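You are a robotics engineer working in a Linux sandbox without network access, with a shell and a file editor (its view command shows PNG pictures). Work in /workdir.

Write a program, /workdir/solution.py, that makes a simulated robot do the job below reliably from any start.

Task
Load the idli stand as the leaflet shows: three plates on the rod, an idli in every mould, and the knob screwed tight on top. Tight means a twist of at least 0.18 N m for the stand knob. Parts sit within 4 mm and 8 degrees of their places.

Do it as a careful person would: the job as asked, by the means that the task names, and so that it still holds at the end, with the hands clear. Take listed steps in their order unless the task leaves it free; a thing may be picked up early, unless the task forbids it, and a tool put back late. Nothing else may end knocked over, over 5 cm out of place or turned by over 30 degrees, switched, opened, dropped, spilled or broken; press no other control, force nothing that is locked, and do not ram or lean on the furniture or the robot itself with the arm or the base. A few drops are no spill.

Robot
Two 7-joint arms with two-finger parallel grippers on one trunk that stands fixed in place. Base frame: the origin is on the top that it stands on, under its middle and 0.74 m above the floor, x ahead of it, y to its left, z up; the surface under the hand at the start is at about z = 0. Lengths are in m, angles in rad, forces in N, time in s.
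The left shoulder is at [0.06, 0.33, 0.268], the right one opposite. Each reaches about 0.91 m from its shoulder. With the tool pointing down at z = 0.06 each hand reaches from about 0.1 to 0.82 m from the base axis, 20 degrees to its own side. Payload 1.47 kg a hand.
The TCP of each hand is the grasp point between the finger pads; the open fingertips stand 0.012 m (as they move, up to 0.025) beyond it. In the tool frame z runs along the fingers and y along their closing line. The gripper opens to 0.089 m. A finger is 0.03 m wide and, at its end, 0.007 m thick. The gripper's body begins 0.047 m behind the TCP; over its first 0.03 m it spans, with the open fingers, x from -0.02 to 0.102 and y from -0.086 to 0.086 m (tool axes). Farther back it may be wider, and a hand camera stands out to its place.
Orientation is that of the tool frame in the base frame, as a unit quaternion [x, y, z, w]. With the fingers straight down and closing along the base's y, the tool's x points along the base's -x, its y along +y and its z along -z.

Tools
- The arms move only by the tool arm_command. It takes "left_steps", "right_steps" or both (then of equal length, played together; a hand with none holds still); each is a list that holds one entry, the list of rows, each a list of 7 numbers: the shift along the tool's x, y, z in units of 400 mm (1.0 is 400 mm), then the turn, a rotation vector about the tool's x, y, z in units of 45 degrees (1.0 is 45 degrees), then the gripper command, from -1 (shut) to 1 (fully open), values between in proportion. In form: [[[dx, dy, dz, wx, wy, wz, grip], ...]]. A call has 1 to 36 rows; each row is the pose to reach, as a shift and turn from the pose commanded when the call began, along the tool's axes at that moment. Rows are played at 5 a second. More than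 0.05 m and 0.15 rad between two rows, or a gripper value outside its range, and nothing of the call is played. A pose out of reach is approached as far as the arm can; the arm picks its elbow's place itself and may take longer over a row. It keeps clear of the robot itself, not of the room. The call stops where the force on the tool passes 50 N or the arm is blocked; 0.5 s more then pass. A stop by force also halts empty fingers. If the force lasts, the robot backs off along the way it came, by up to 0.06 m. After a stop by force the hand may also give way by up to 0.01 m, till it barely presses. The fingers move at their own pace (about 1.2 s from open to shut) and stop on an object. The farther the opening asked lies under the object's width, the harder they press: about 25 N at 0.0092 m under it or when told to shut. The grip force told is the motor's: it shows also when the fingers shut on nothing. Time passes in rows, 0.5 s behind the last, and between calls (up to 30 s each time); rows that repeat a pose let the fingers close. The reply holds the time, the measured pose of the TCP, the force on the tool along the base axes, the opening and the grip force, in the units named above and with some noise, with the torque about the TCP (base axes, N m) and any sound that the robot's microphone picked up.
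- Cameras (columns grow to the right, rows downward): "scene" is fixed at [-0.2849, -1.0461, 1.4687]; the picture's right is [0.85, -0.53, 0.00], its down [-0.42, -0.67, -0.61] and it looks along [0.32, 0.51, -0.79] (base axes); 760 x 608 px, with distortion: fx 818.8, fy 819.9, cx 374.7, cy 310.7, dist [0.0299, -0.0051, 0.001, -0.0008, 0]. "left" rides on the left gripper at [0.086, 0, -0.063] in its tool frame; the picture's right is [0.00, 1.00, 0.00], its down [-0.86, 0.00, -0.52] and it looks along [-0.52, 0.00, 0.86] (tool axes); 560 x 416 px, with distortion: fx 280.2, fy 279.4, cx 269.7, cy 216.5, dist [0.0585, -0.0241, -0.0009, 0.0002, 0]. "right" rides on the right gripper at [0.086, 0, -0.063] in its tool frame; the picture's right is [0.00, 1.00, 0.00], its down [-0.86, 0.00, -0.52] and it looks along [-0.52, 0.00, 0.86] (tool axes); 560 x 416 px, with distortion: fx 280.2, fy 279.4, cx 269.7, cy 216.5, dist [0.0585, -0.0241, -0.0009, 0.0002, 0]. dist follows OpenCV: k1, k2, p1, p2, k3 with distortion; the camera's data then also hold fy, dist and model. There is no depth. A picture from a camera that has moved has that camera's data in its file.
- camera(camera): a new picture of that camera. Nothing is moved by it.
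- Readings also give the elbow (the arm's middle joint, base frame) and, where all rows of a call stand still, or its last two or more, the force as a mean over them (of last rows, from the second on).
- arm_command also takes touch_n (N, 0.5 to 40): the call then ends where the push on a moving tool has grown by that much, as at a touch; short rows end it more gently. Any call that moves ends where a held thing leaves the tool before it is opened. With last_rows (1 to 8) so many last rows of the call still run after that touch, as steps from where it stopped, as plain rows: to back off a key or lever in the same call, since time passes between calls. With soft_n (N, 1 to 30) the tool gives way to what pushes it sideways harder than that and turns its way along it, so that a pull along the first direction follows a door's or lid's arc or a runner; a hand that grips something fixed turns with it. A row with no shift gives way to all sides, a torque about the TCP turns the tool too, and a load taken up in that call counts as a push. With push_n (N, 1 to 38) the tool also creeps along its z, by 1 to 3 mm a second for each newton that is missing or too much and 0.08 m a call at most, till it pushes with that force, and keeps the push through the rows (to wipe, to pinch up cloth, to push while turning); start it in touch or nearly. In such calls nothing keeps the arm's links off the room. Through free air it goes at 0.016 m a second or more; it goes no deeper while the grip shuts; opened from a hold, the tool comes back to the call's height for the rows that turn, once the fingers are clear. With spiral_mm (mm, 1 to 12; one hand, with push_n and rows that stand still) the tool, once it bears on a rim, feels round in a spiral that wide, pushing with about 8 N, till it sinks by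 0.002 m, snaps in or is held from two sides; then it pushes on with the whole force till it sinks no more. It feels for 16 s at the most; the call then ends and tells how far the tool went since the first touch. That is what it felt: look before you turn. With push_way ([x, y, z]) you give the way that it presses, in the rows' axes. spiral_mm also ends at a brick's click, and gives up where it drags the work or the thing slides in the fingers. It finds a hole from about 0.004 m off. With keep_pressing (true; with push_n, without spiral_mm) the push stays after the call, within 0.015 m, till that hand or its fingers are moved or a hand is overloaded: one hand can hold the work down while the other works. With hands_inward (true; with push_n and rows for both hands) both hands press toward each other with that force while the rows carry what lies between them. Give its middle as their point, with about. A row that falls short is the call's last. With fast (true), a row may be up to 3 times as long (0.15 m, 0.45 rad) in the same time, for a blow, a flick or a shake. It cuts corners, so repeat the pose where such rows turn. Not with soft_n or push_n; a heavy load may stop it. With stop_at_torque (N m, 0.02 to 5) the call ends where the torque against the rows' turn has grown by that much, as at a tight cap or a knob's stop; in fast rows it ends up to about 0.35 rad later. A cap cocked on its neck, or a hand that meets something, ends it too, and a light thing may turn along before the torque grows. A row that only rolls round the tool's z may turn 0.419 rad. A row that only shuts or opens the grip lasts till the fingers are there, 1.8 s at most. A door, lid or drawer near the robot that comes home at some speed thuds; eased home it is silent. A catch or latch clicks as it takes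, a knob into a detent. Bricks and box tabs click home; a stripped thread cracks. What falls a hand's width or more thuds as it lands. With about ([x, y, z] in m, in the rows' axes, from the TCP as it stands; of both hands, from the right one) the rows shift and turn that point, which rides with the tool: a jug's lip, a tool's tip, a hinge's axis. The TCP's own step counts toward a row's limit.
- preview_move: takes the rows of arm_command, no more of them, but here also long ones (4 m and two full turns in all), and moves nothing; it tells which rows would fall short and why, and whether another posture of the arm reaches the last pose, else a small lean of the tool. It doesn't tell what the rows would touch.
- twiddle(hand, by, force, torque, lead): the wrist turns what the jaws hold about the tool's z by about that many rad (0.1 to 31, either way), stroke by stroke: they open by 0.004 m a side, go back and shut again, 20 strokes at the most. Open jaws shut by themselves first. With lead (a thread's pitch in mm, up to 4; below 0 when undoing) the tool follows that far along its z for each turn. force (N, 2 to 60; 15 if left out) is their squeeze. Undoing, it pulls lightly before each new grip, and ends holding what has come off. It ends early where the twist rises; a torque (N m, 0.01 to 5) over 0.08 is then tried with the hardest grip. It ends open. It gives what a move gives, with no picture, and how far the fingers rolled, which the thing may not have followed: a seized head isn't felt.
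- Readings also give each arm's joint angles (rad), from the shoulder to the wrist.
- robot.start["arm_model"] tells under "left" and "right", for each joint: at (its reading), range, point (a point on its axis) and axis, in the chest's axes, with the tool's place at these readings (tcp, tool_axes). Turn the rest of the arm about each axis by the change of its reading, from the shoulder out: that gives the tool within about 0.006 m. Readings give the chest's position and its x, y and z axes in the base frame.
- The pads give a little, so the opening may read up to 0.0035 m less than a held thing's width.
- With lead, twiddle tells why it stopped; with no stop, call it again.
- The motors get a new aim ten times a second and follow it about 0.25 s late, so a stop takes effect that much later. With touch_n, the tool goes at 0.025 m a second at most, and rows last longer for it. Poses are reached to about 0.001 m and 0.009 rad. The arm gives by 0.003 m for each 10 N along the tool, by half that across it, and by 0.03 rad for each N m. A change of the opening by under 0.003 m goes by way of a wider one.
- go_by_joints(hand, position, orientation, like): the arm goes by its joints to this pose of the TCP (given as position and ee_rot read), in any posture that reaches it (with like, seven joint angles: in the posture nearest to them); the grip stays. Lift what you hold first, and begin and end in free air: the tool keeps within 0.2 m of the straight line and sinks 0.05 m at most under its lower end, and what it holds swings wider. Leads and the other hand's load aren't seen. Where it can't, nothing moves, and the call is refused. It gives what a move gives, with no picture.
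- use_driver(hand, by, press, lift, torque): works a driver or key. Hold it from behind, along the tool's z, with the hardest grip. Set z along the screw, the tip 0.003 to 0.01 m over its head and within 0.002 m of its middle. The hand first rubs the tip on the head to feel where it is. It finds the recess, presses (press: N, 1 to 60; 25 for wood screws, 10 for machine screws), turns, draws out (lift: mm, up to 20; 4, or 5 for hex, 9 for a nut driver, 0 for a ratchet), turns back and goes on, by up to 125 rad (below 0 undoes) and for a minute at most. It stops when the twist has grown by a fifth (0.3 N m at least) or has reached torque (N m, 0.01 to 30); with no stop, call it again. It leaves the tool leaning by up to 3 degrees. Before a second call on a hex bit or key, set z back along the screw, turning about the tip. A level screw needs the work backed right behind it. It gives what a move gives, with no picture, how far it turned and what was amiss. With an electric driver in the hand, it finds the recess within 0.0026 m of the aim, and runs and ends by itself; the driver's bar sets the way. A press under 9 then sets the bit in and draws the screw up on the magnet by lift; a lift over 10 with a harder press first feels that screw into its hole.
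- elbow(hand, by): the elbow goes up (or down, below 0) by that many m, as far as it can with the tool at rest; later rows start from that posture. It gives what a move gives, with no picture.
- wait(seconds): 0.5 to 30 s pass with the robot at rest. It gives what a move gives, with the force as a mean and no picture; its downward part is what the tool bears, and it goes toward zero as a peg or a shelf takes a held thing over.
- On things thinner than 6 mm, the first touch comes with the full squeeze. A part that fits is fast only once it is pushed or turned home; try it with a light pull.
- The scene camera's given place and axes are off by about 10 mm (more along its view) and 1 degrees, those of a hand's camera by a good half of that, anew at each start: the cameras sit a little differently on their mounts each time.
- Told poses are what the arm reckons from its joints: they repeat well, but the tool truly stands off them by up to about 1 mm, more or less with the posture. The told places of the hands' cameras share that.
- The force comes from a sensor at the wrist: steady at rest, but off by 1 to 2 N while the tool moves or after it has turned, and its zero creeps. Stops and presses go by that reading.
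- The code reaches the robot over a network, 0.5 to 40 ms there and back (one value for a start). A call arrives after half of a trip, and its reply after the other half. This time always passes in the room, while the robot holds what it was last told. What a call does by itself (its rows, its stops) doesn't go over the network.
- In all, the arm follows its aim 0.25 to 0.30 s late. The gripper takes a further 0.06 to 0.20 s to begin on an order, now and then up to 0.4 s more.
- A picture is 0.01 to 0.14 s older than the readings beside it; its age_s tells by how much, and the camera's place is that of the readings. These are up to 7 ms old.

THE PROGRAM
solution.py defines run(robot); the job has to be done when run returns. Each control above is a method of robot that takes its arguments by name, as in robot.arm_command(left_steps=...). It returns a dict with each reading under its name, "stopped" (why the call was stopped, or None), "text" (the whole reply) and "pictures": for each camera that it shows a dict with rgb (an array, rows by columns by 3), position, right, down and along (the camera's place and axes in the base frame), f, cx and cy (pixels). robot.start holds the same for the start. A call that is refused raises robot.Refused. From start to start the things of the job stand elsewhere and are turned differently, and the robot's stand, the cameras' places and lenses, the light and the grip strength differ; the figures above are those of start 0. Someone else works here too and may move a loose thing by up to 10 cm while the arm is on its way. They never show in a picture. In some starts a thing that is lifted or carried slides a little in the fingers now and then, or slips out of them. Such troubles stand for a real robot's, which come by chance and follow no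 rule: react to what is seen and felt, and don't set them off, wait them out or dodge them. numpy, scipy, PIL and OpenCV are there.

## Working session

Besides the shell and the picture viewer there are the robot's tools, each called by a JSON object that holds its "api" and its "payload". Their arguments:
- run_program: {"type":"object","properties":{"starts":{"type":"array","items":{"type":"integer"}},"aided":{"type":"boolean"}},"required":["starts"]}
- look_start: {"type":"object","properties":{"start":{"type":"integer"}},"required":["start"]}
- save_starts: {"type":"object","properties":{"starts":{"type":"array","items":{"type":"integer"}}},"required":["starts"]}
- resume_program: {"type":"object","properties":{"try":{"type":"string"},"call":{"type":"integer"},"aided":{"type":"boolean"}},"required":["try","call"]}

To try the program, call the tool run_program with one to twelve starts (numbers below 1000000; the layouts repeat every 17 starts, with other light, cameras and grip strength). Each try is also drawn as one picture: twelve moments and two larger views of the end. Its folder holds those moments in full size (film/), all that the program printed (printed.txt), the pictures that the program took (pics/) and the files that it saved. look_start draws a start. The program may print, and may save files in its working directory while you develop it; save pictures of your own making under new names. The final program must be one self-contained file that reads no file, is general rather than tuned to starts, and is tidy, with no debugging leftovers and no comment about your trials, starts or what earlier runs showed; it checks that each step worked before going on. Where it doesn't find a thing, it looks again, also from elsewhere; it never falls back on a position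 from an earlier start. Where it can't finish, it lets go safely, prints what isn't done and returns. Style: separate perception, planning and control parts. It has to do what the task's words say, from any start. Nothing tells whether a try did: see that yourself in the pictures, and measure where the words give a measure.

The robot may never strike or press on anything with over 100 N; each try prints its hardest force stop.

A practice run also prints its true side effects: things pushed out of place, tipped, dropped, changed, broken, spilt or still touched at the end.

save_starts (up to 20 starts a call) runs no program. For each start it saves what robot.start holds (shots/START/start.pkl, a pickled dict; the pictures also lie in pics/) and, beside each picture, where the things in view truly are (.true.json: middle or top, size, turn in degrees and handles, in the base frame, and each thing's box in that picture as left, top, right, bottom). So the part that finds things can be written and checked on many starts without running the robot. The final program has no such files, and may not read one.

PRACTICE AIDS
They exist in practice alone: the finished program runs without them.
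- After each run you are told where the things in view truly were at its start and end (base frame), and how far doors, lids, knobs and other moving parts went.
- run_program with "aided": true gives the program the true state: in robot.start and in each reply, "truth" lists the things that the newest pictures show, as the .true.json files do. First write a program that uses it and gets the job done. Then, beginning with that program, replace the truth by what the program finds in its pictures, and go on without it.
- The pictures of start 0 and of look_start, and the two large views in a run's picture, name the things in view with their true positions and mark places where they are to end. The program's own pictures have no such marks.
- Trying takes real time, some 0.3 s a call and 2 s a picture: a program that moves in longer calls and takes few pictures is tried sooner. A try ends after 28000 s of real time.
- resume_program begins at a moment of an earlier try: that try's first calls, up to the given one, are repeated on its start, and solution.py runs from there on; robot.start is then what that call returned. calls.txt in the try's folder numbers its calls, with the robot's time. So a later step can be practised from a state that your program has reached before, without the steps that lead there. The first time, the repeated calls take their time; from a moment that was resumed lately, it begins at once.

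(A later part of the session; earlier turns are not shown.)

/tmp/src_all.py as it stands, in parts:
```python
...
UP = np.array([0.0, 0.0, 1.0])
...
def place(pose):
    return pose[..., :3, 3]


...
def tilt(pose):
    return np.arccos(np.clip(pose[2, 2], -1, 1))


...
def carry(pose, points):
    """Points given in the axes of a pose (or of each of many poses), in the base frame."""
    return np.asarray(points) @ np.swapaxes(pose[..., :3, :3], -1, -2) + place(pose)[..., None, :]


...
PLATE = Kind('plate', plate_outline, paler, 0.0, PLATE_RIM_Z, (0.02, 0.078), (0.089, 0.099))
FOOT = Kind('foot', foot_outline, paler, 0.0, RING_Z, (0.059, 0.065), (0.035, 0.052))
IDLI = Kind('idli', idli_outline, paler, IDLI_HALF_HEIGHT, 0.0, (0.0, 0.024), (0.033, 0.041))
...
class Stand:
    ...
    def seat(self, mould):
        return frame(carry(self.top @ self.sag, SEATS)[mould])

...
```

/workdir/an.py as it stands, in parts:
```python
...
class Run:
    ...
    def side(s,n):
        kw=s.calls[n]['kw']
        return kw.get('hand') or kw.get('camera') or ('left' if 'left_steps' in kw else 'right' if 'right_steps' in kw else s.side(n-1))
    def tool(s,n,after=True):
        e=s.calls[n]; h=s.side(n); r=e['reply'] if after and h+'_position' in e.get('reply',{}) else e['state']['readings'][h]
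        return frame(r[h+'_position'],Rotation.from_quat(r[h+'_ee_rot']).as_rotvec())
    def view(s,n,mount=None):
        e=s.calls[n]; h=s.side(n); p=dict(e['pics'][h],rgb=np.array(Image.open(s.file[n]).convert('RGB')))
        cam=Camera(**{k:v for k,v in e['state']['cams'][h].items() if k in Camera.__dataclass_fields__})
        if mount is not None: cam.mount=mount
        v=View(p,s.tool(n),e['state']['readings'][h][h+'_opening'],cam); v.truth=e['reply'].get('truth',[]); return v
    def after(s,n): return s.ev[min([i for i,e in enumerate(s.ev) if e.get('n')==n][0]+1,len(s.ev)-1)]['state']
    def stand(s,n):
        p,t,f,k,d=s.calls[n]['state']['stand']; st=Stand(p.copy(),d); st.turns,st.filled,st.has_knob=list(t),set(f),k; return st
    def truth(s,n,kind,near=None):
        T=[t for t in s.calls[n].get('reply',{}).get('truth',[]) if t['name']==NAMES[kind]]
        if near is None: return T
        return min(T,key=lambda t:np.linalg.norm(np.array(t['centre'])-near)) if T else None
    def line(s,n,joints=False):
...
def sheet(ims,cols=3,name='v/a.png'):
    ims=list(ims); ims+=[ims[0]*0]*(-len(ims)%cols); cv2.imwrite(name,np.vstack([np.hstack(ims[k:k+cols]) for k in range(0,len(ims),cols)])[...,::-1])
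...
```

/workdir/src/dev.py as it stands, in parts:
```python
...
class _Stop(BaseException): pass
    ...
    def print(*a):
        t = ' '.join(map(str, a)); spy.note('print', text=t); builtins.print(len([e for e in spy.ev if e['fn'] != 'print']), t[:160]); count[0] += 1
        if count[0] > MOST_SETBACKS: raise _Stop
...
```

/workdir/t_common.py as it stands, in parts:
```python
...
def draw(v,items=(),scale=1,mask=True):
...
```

{"api": "run_program", "payload": {"starts": [102,103,106,109], "aided": true}}

```text
start 102: the program ran to its end; ended at 993 s after 524 calls; force stops 0; side effects: none; picture: runs/016_start102/film.png
truly, at the start (base frame, m): idli stand foot middle [0.268, -0.02, 0.072], turned -90.0 degrees; idli plate middle [0.208, 0.181, 0.019], turned -87.0 degrees; frozen idli middle [0.303, -0.144, 0.015], turned -125.0 degrees; frozen idli middle [0.121, -0.448, 0.013], turned -23.0 degrees; idli plate middle [0.501, 0.182, 0.019], turned -34.0 degrees; frozen idli middle [0.402, -0.497, 0.013], turned -97.0 degrees; frozen idli middle [0.112, -0.09, 0.013], turned 107.0 degrees; frozen idli middle [0.282, -0.486, 0.013], turned 162.0 degrees; idli plate middle [0.332, 0.44, 0.019], turned 45.0 degrees; frozen idli middle [0.268, -0.246, 0.017], turned 95.0 degrees; frozen idli middle [0.358, -0.252, 0.017], turned -118.0 degrees; frozen idli middle [0.396, -0.368, 0.017], turned -90.0 degrees; stand knob middle [0.426, -0.086, 0.015], turned -158.0 degrees; idli stand leaflet middle [0.603, -0.164, 0.133], turned -92.0 degrees
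truly, at the end (base frame, m): idli stand foot middle [0.278, -0.071, 0.072], turned -86.0 degrees; idli plate middle [0.281, 0.183, 0.019], turned 0.0 degrees; frozen idli middle [0.307, -0.148, 0.018], turned -128.0 degrees; frozen idli middle [0.254, -0.029, 0.073], turned 76.0 degrees; frozen idli middle [0.121, -0.448, 0.013], turned -23.0 degrees; idli plate middle [0.278, -0.071, 0.039], turned -85.0 degrees; frozen idli middle [0.256, -0.11, 0.075], turned -104.0 degrees; idli plate middle [0.279, -0.071, 0.077], turned -28.0 degrees; frozen idli middle [0.325, -0.069, 0.075], turned 128.0 degrees; frozen idli middle [0.358, -0.326, 0.017], turned 180.0 degrees; stand knob middle [0.426, -0.086, 0.015], turned -158.0 degrees
281 plate 3: the plate does not find the rod
351 plate 3: the hand met something on the way down to the mould
419 plate 3: the hand met something on the way down to the mould
453 plate 3: the hand met something on the way down to the mould
484 plate 3: the hand met something on the way down to the mould
517 plate 3: the hand met something on the way down to the mould
517 Not done: plate 3, idli 1 of plate 3, idli 2 of plate 3, idli 3 of plate 3, putting the knob on, tightening the knob.

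start 103: the program ran to its end; ended at 742 s after 420 calls; force stops 0; side effects: none; picture: runs/016_start103/film.png
truly, at the start (base frame, m): idli stand foot middle [0.289, -0.169, 0.072], turned 96.0 degrees; idli plate middle [0.167, 0.077, 0.019], turned -107.0 degrees; frozen idli middle [0.182, -0.458, 0.013], turned 47.0 degrees; frozen idli middle [0.316, -0.435, 0.017], turned 0.0 degrees; frozen idli middle [0.44, -0.391, 0.017], turned 114.0 degrees; idli plate middle [0.483, 0.119, 0.019], turned -83.0 degrees; frozen idli middle [0.3, -0.303, 0.017], turned 130.0 degrees; frozen idli middle [0.125, -0.213, 0.013], turned 178.0 degrees; frozen idli middle [0.224, -0.569, 0.013], turned 141.0 degrees; idli plate middle [0.471, 0.337, 0.019], turned -90.0 degrees; frozen idli middle [0.446, -0.312, 0.017], turned -90.0 degrees; frozen idli middle [0.421, -0.172, 0.013], turned -89.0 degrees; frozen idli middle [0.443, -0.605, 0.013], turned 112.0 degrees; stand knob middle [0.507, -0.205, 0.015], turned 17.0 degrees; idli stand leaflet middle [0.674, -0.253, 0.133], turned -91.0 degrees; steel tray middle [0.368, -0.39, 0.005], turned -90.0 degrees
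truly, at the end (base frame, m): idli stand foot middle [0.291, -0.167, 0.072], turned 49.0 degrees; idli plate middle [0.292, -0.167, 0.039], turned 48.0 degrees; idli plate middle [0.292, -0.167, 0.077], turned 108.0 degrees; frozen idli middle [0.301, -0.122, 0.112], turned 129.0 degrees; frozen idli middle [0.247, -0.181, 0.112], turned 85.0 degrees; idli plate middle [0.292, -0.166, 0.115], turned 168.0 degrees; frozen idli middle [0.325, -0.199, 0.112], turned -151.0 degrees; stand knob middle [0.291, -0.167, 0.149], turned -74.0 degrees
418 The knob has taken 0.33 N m.
418 The stand is loaded and its knob is tight.

start 106: the program ran to its end; ended at 894 s after 457 calls; force stops 0; side effects: none; picture: runs/016_start106/film.png
truly, at the start (base frame, m): idli stand foot middle [0.245, 0.203, 0.072], turned 160.0 degrees; idli plate middle [0.245, 0.426, 0.019], turned -84.0 degrees; frozen idli middle [0.418, 0.267, 0.013], turned -67.0 degrees; frozen idli middle [0.132, -0.117, 0.013], turned 102.0 degrees; frozen idli middle [0.338, -0.27, 0.013], turned -119.0 degrees; idli plate middle [0.594, 0.436, 0.019], turned -83.0 degrees; frozen idli middle [0.495, 0.121, 0.013], turned -31.0 degrees; frozen idli middle [0.206, -0.25, 0.013], turned -168.0 degrees; frozen idli middle [0.277, -0.116, 0.017], turned -174.0 degrees; idli plate middle [0.387, 0.652, 0.019], turned 68.0 degrees; frozen idli middle [0.088, 0.083, 0.013], turned -129.0 degrees; frozen idli middle [0.493, -0.248, 0.013], turned 101.0 degrees; frozen idli middle [0.446, -0.168, 0.017], turned -90.0 degrees; stand knob middle [0.382, 0.356, 0.015], turned 0.0 degrees; idli stand leaflet middle [0.662, 0.044, 0.133], turned -88.0 degrees; steel tray middle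 [0.368, -0.09, 0.005], turned -90.0 degrees
truly, at the end (base frame, m): idli plate middle [0.249, 0.207, 0.115], turned 29.0 degrees; idli plate middle [0.249, 0.207, 0.039], turned -91.0 degrees; frozen idli middle [0.271, 0.167, 0.112], turned -105.0 degrees; idli plate middle [0.248, 0.207, 0.077], turned -31.0 degrees; frozen idli middle [0.201, 0.208, 0.112], turned -155.0 degrees; frozen idli middle [0.273, 0.247, 0.112], turned -13.0 degrees; stand knob middle [0.249, 0.207, 0.149], turned -99.0 degrees
103 idli 2 of plate 1: the fingers did not shut on the idli
170 plate 2: the left arm fell short of its pose
456 The knob has taken 0.32 N m.
456 The stand is loaded and its knob is tight.

start 109: the program ran to its end; ended at 673 s after 341 calls; force stops 0; side effects: none; picture: runs/016_start109/film.png
truly, at the start (base frame, m): idli stand foot middle [0.255, -0.259, 0.072], turned 15.0 degrees; idli plate middle [0.197, -0.043, 0.019], turned 58.0 degrees; frozen idli middle [0.099, -0.531, 0.013], turned -162.0 degrees; frozen idli middle [0.298, -0.708, 0.013], turned -83.0 degrees; frozen idli middle [0.291, -0.427, 0.017], turned -70.0 degrees; idli plate middle [0.448, -0.018, 0.019], turned -38.0 degrees; frozen idli middle [0.452, -0.21, 0.013], turned -57.0 degrees; frozen idli middle [0.191, -0.401, 0.013], turned 148.0 degrees; frozen idli middle [0.43, -0.413, 0.017], turned 159.0 degrees; idli plate middle [0.541, 0.221, 0.019], turned 76.0 degrees; frozen idli middle [0.514, -0.399, 0.015], turned 88.0 degrees; frozen idli middle [0.446, -0.49, 0.017], turned -90.0 degrees; frozen idli middle [0.484, -0.678, 0.013], turned -57.0 degrees; stand knob middle [0.5, -0.309, 0.015], turned 68.0 degrees
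truly, at the end (base frame, m): idli stand foot middle [0.254, -0.259, 0.072], turned 15.0 degrees; idli plate middle [0.196, -0.043, 0.019], turned 60.0 degrees; frozen idli middle [0.099, -0.571, 0.013], turned -162.0 degrees; frozen idli middle [0.208, -0.245, 0.036], turned 76.0 degrees; idli plate middle [0.254, -0.258, 0.077], turned -45.0 degrees; frozen idli middle [0.264, -0.305, 0.036], turned -179.0 degrees; frozen idli middle [0.191, -0.401, 0.013], turned 148.0 degrees; frozen idli middle [0.242, -0.212, 0.074], turned -5.0 degrees; idli plate middle [0.253, -0.259, 0.039], turned 15.0 degrees; frozen idli middle [0.514, -0.399, 0.015], turned 88.0 degrees; frozen idli middle [0.223, -0.291, 0.074], turned -75.0 degrees; frozen idli middle [0.299, -0.269, 0.074], turned 3.0 degrees; stand knob middle [0.5, -0.309, 0.015], turned 68.0 degrees; star die middle [0.318, 0.74, 0.026], turned -90.0 degrees; parts holder middle [0.358, 0.74, 0.02], turned -90.0 degrees; coarse die middle [0.248, 0.865, 0.029], turned -90.0 degrees
219 plate 3: the plate has slipped out of the right hand
220 plate 3: stopped in row 2 (right hand): the held thing left the tool; the commanded pose is now the measured one
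240 plate 3: the left arm fell short of its pose
264 plate 3: the fingers did not shut on the idli
309 plate 3: the hand met something on the way down to the mould
338 plate 3: the fingers did not shut on the idli
338 Not done: plate 3, idli 1 of plate 3, idli 2 of plate 3, idli 3 of plate 3, putting the knob on, tightening the knob.
```

```bash
cd /workdir; cat > t11.py <<'EOF'
from an import *
R=Run(sys.argv[1]); a,b=int(sys.argv[2]),int(sys.argv[3]); kind=sys.argv[4]
f=lambda t:t and '%d,%d,%d y%d t%d'%(*np.round(np.array(t['centre'])*1e3),t['yaw'],t['tilt'])
for n in range(a,min(b,R.N)+1):
    l=R.line(n).split(' '); h=R.side(n); st=R.stand(min(n+1,R.N)); ld=R.after(n)['loads'].get(h)
    k=R.truth(n,kind,place(R.tool(n))-UP*.02); p=R.truth(n,'foot',place(st.pose)) or R.truth(n,'plate',place(st.pose))
    o=''
    if R.calls[n]['fn']=='camera':
        o='st %.1f,%.1f %s'%(*place(st.pose)[:2]*1e3,st.filled)
        if ld: P=R.tool(n)@ld[1]; o+=' ld %.1f,%.1f,%.1f t%.1f'%(*carry(P,[UP*{'plate':.019,'idli':0,'knob':.015}[ld[0]]])[0]*1e3,np.degrees(tilt(P)))
    print(l[0],l[1],l[2].split('/')[-1] if R.calls[n]['fn']!='camera' else '',*[x for x in l[4:12] if x[:2]!='Mz'],'|',f(k),'|',f(p),o)
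    for t in R.prints.get(n,[]): print('  >>',t[:80])
EOF
python3 t11.py 016_start102 236 284 plate | grep -v settle
```

```text
236 R _call p207.0,173.0,43.0 h75/-31 o17.9 F-0,0,0 | 209,180,19 y-87 t0 | 270,-14,72 y-90 t0 
237 R _call p206.1,172.0,82.0 h75/-31 o17.9 F-0,-0,-1 | 208,180,58 y-87 t0 | 270,-14,72 y-90 t0 
238 R  | 208,180,58 y-87 t0 | 270,-14,72 y-90 t0 st 270.8,-14.1 {0, 1, 2} ld 208.0,179.8,58.1 t0.2
239 R _call p311.8,165.8,228.7 h-48/-31 o17.3 F-0,0,-1 | 315,163,205 y134 t51 | 270,-14,72 y-90 t0 
240 R _call p311.8,165.8,229.0 h-48/-31 o17.3 F0,0,-1 | 315,163,205 y134 t51 | 270,-14,72 y-90 t0 
241 R  | 315,163,205 y134 t51 | 270,-14,72 y-90 t0 st 271.2,-13.0 {0, 1, 2} ld 317.3,159.9,205.1 t0.1
242 R _call p264.2,-5.6,207.4 h-48/-31 o17.3 F-1,2,-1 | 267,-9,184 y135 t51 | 274,-63,72 y-86 t0 
243 R  | 267,-9,184 y135 t51 | 274,-63,72 y-86 t0 st 271.2,-13.0 {0, 1, 2} ld 269.8,-11.4,183.5 t0.3
244 R _call p266.3,-7.3,192.0 h-48/-31 o17.3 F-1,2,-1 | 269,-10,168 y134 t52 | 275,-65,72 y-86 t0 
245 R _call p265.4,-7.3,192.0 h-48/-31 o17.3 F-0,2,-1 | 268,-11,168 y135 t51 | 275,-65,72 y-86 t0 
246 R _call p265.6,-7.0,187.5 h-48/-31 o17.3 F-1,2,-2 STOP touch | 269,-10,164 y133 t51 | 275,-66,72 y-86 t0 
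247 R _call p265.6,-7.9,192.1 h-48/-31 o17.3 F-0,1,-2 | 269,-11,168 y133 t51 | 276,-67,72 y-86 t0 
248 R  | 269,-11,168 y133 t51 | 276,-67,72 y-86 t0 st 271.2,-13.0 {0, 1, 2} ld 271.2,-13.8,168.3 t0.3
249 R _call p267.8,-7.0,191.7 h-48/-31 o17.3 F-0,0,-1 | 271,-10,168 y133 t51 | 276,-67,72 y-86 t0 
250 R _call p267.7,-5.9,186.1 h-48/-31 o17.3 F-0,2,-1 STOP touch | 271,-9,163 y132 t50 | 276,-67,72 y-86 t0 
251 R _call p267.9,-7.0,191.6 h-48/-31 o17.3 F-0,1,-1 | 271,-10,168 y132 t50 | 276,-68,72 y-86 t0 
252 R  | 271,-10,168 y132 t50 | 276,-68,72 y-86 t0 st 271.2,-13.0 {0, 1, 2} ld 273.5,-12.8,167.7 t0.2
253 R _call p267.5,-5.3,191.9 h-48/-31 o17.3 F0,0,-1 | 270,-8,168 y131 t50 | 276,-68,72 y-86 t0 
254 R _call p265.7,-5.1,192.4 h-48/-31 o17.3 F0,0,-1 | 269,-8,169 y132 t50 | 276,-68,72 y-86 t0 
255 R _call p267.3,-5.5,190.9 h-48/-31 o17.3 F0,-0,-1 | 270,-9,167 y132 t50 | 276,-68,72 y-86 t0 
256 R _call p267.7,-4.8,185.4 h-48/-31 o17.3 F0,0,-1 STOP touch | 271,-8,162 y131 t49 | 276,-68,72 y-86 t0 
257 R _call p267.7,-5.6,190.6 h-48/-31 o17.3 F0,0,-1 | 271,-9,167 y131 t49 | 276,-68,72 y-86 t0 
258 R  | 271,-9,167 y131 t49 | 276,-68,72 y-86 t0 st 271.2,-13.0 {0, 1, 2} ld 273.2,-11.4,166.7 t0.1
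259 R _call p263.8,-4.9,191.5 h-49/-31 o17.3 F-0,0,-1 | 267,-8,168 y130 t49 | 276,-68,72 y-86 t0 
260 R _call p265.0,-4.7,192.6 h-48/-31 o17.3 F-0,0,-1 | 268,-8,169 y131 t49 | 276,-68,72 y-86 t0 
261 R _call p264.5,-6.0,191.0 h-48/-31 o17.3 F-0,0,-1 | 267,-9,168 y131 t49 | 276,-68,72 y-86 t0 
262 R _call p264.7,-5.6,185.0 h-48/-31 o17.3 F0,0,-1 STOP touch | 268,-9,161 y129 t48 | 276,-68,72 y-86 t0 
263 R _call p264.4,-6.2,191.3 h-48/-31 o17.3 F-0,-0,-1 | 267,-9,167 y130 t48 | 276,-68,72 y-86 t0 
264 R  | 267,-9,167 y130 t48 | 276,-68,72 y-86 t0 st 271.2,-13.0 {0, 1, 2} ld 270.0,-12.0,167.4 t0.2
265 R _call p263.5,-6.4,191.5 h-48/-31 o17.3 F0,0,-1 | 266,-9,168 y129 t49 | 276,-68,72 y-86 t0 
266 R _call p264.0,-7.2,192.2 h-48/-31 o17.3 F-0,1,-1 | 267,-10,169 y130 t48 | 276,-68,72 y-86 t0 
267 R _call p263.0,-7.4,191.9 h-48/-31 o17.3 F-0,1,-1 | 266,-10,168 y130 t48 | 276,-68,72 y-86 t0 
268 R _call p262.9,-6.6,185.2 h-48/-31 o17.3 F-1,1,-1 STOP touch | 266,-10,162 y129 t48 | 276,-68,72 y-86 t0 
269 R _call p263.2,-7.3,191.6 h-48/-31 o17.3 F-1,2,-2 | 267,-11,168 y130 t48 | 276,-68,72 y-86 t0 
270 R  | 267,-11,168 y130 t48 | 276,-68,72 y-86 t0 st 271.2,-13.0 {0, 1, 2} ld 268.9,-13.2,167.8 t0.4
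271 R _call p263.9,-8.6,192.9 h-48/-31 o17.3 F-1,2,-1 | 267,-12,169 y129 t48 | 277,-69,72 y-86 t0 
272 R _call p263.9,-8.4,192.0 h-48/-31 o17.3 F-1,2,-0 | 267,-11,168 y129 t48 | 277,-69,72 y-86 t0 
273 R _call p265.6,-9.6,190.8 h-48/-31 o17.3 F-1,2,-1 | 269,-13,167 y130 t48 | 278,-70,72 y-86 t0 
274 R _call p265.6,-9.5,185.8 h-48/-31 o17.3 F-0,1,1 STOP touch | 269,-12,162 y129 t48 | 278,-70,72 y-86 t0 
275 R _call p265.9,-9.9,190.9 h-48/-31 o17.3 F-0,1,-1 | 269,-13,167 y130 t48 | 278,-70,72 y-86 t0 
276 R  | 269,-13,167 y130 t48 | 278,-70,72 y-86 t0 st 271.2,-13.0 {0, 1, 2} ld 271.5,-15.7,167.0 t0.2
277 R _call p266.5,-9.4,191.3 h-48/-31 o17.3 F-1,1,-1 | 270,-12,168 y129 t48 | 278,-70,72 y-86 t0 
278 R _call p266.7,-9.4,192.2 h-48/-31 o17.3 F-0,1,-1 | 270,-12,168 y130 t48 | 278,-70,72 y-86 t0 
279 R _call p266.7,-8.2,185.7 h-48/-31 o17.3 F-1,2,-1 STOP touch | 270,-11,162 y129 t47 | 278,-70,72 y-86 t0 
280 R _call p267.0,-9.3,191.7 h-48/-31 o17.3 F-0,1,-2 | 270,-12,168 y129 t48 | 278,-71,72 y-86 t0 
281 R  | 270,-12,168 y129 t48 | 278,-71,72 y-86 t0 st 271.2,-13.0 {0, 1, 2} ld 272.6,-15.3,167.9 t0.3
  >> plate 3: the plate does not find the rod
282 R _call p266.7,-9.2,215.1 h-48/-31 o17.3 F-1,1,-1 | 270,-12,191 y129 t48 | 278,-71,72 y-86 t0 
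283 R _call p266.4,121.0,147.9 h108/-31 o17.3 F0,-1,-1 | 265,125,124 y-75 t48 | 278,-71,72 y-86 t0 
284 R _call p255.7,180.1,118.2 h177/-31 o17.3 F0,-0,-1 | 251,180,95 y-5 t48 | 278,-71,72 y-86 t0 
```

```bash
cd /workdir && cat > pv.py <<'EOF'
from an import *
ims=[]
for a in sys.argv[1:]:
    r,ns=a.split(':'); R=Run(r)
    for n in map(int,ns.split(',')):
        n=min(c for c in R.cams if c>=n); v=R.view(n); s=R.after(n); ld=s['loads'].get(R.side(n))
        it=[(globals()[k.upper()],p) for k,p,d in s['things']]+([(globals()[ld[0].upper()],v.tool@ld[1])] if ld else [])
        if s['stand']: st=R.stand(min(n+1,R.N)); it+=[(PLATE if st.turns else FOOT,st.top)]+[(IDLI,st.seat(m)) for m in st.filled]
        im=draw(v,it,mask=False); cv2.putText(im,f'{r[-3:]}#{n}',(5,15),0,.5,(255,255,0)); ims.append(im)
sheet(ims,min(3,len(ims)))
EOF
python3 t11.py 016_start109 212 222 plate; python3 pv.py 016_start102:238,241,243 016_start109:216,235,237; python3 - <<'EOF'
from an import *
R=Run('016_start102'); e=R.calls[239]; print(len(e['kw']['right_steps'][0]),e['reply']['time_s']-R.calls[237]['reply']['time_s'],[l for l in e['reply']['text'].split('\n') if not l.startswith(('left_','right_','chest'))],e['reply']['right_gripper_force'],R.calls[237]['reply']['right_gripper_force'])
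EOF
```

```text
212 R _call p268.0,-307.7,193.5 h105/-26 o88.4 F1,0,1 | 254,-259,77 y-45 t0 | 254,-259,72 y15 t0 
213 R  | 254,-259,77 y-45 t0 | 254,-259,72 y15 t0 st 253.7,-258.6 {0, 1, 2}
214 R _call p204.2,-43.7,118.1 h-180/-31 o40.0 F3,0,3 | 197,-43,19 y58 t0 | 254,-259,72 y15 t0 
215 R  | 197,-43,19 y58 t0 | 254,-259,72 y15 t0 st 253.7,-258.6 {0, 1, 2}
216 R _call p204.1,-43.7,118.1 h180/-31 o40.0 F3,0,3 | 197,-43,19 y58 t0 | 254,-259,72 y15 t0 
217 R _call p204.1,-43.3,42.6 h180/-31 o40.0 F0,0,0 | 197,-43,19 y58 t0 | 254,-259,72 y15 t0 
218 R _call p204.1,-43.3,42.5 h180/-31 o18.0 F-0,0,0 | 197,-43,19 y58 t0 | 254,-259,72 y15 t0 
219 R _call p204.1,-43.2,82.8 h180/-31 o0.0 F0,-0,-0 | 196,-43,19 y60 t0 | 254,-259,72 y15 t0 
  >> plate 3: the plate has slipped out of the right hand
220 R _call p204.3,-42.8,84.4 h180/-31 o0.0 F0,0,-0 STOP stopped in | 196,-43,19 y60 t0 | 254,-259,72 y15 t0 
  >> plate 3: stopped in row 2 (right hand): the held thing left the tool; the comman
221 R _call p203.8,-43.1,100.0 h180/-31 o0.0 F0,0,-0 | 196,-43,19 y60 t0 | 254,-259,72 y15 t0 
222 R _call p463.1,-271.1,362.3 h24/-26 o88.7 F-3,-0,-3 | 254,-259,77 y-45 t0 | 254,-259,72 y15 t0 
25 6.0 ['time_s: 452.7', "right joints allow a turn about the tool's z of: [1.396, -5.236]", 'the left upper arm leant on something, up to 5 N'] 28.4 27.8
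```

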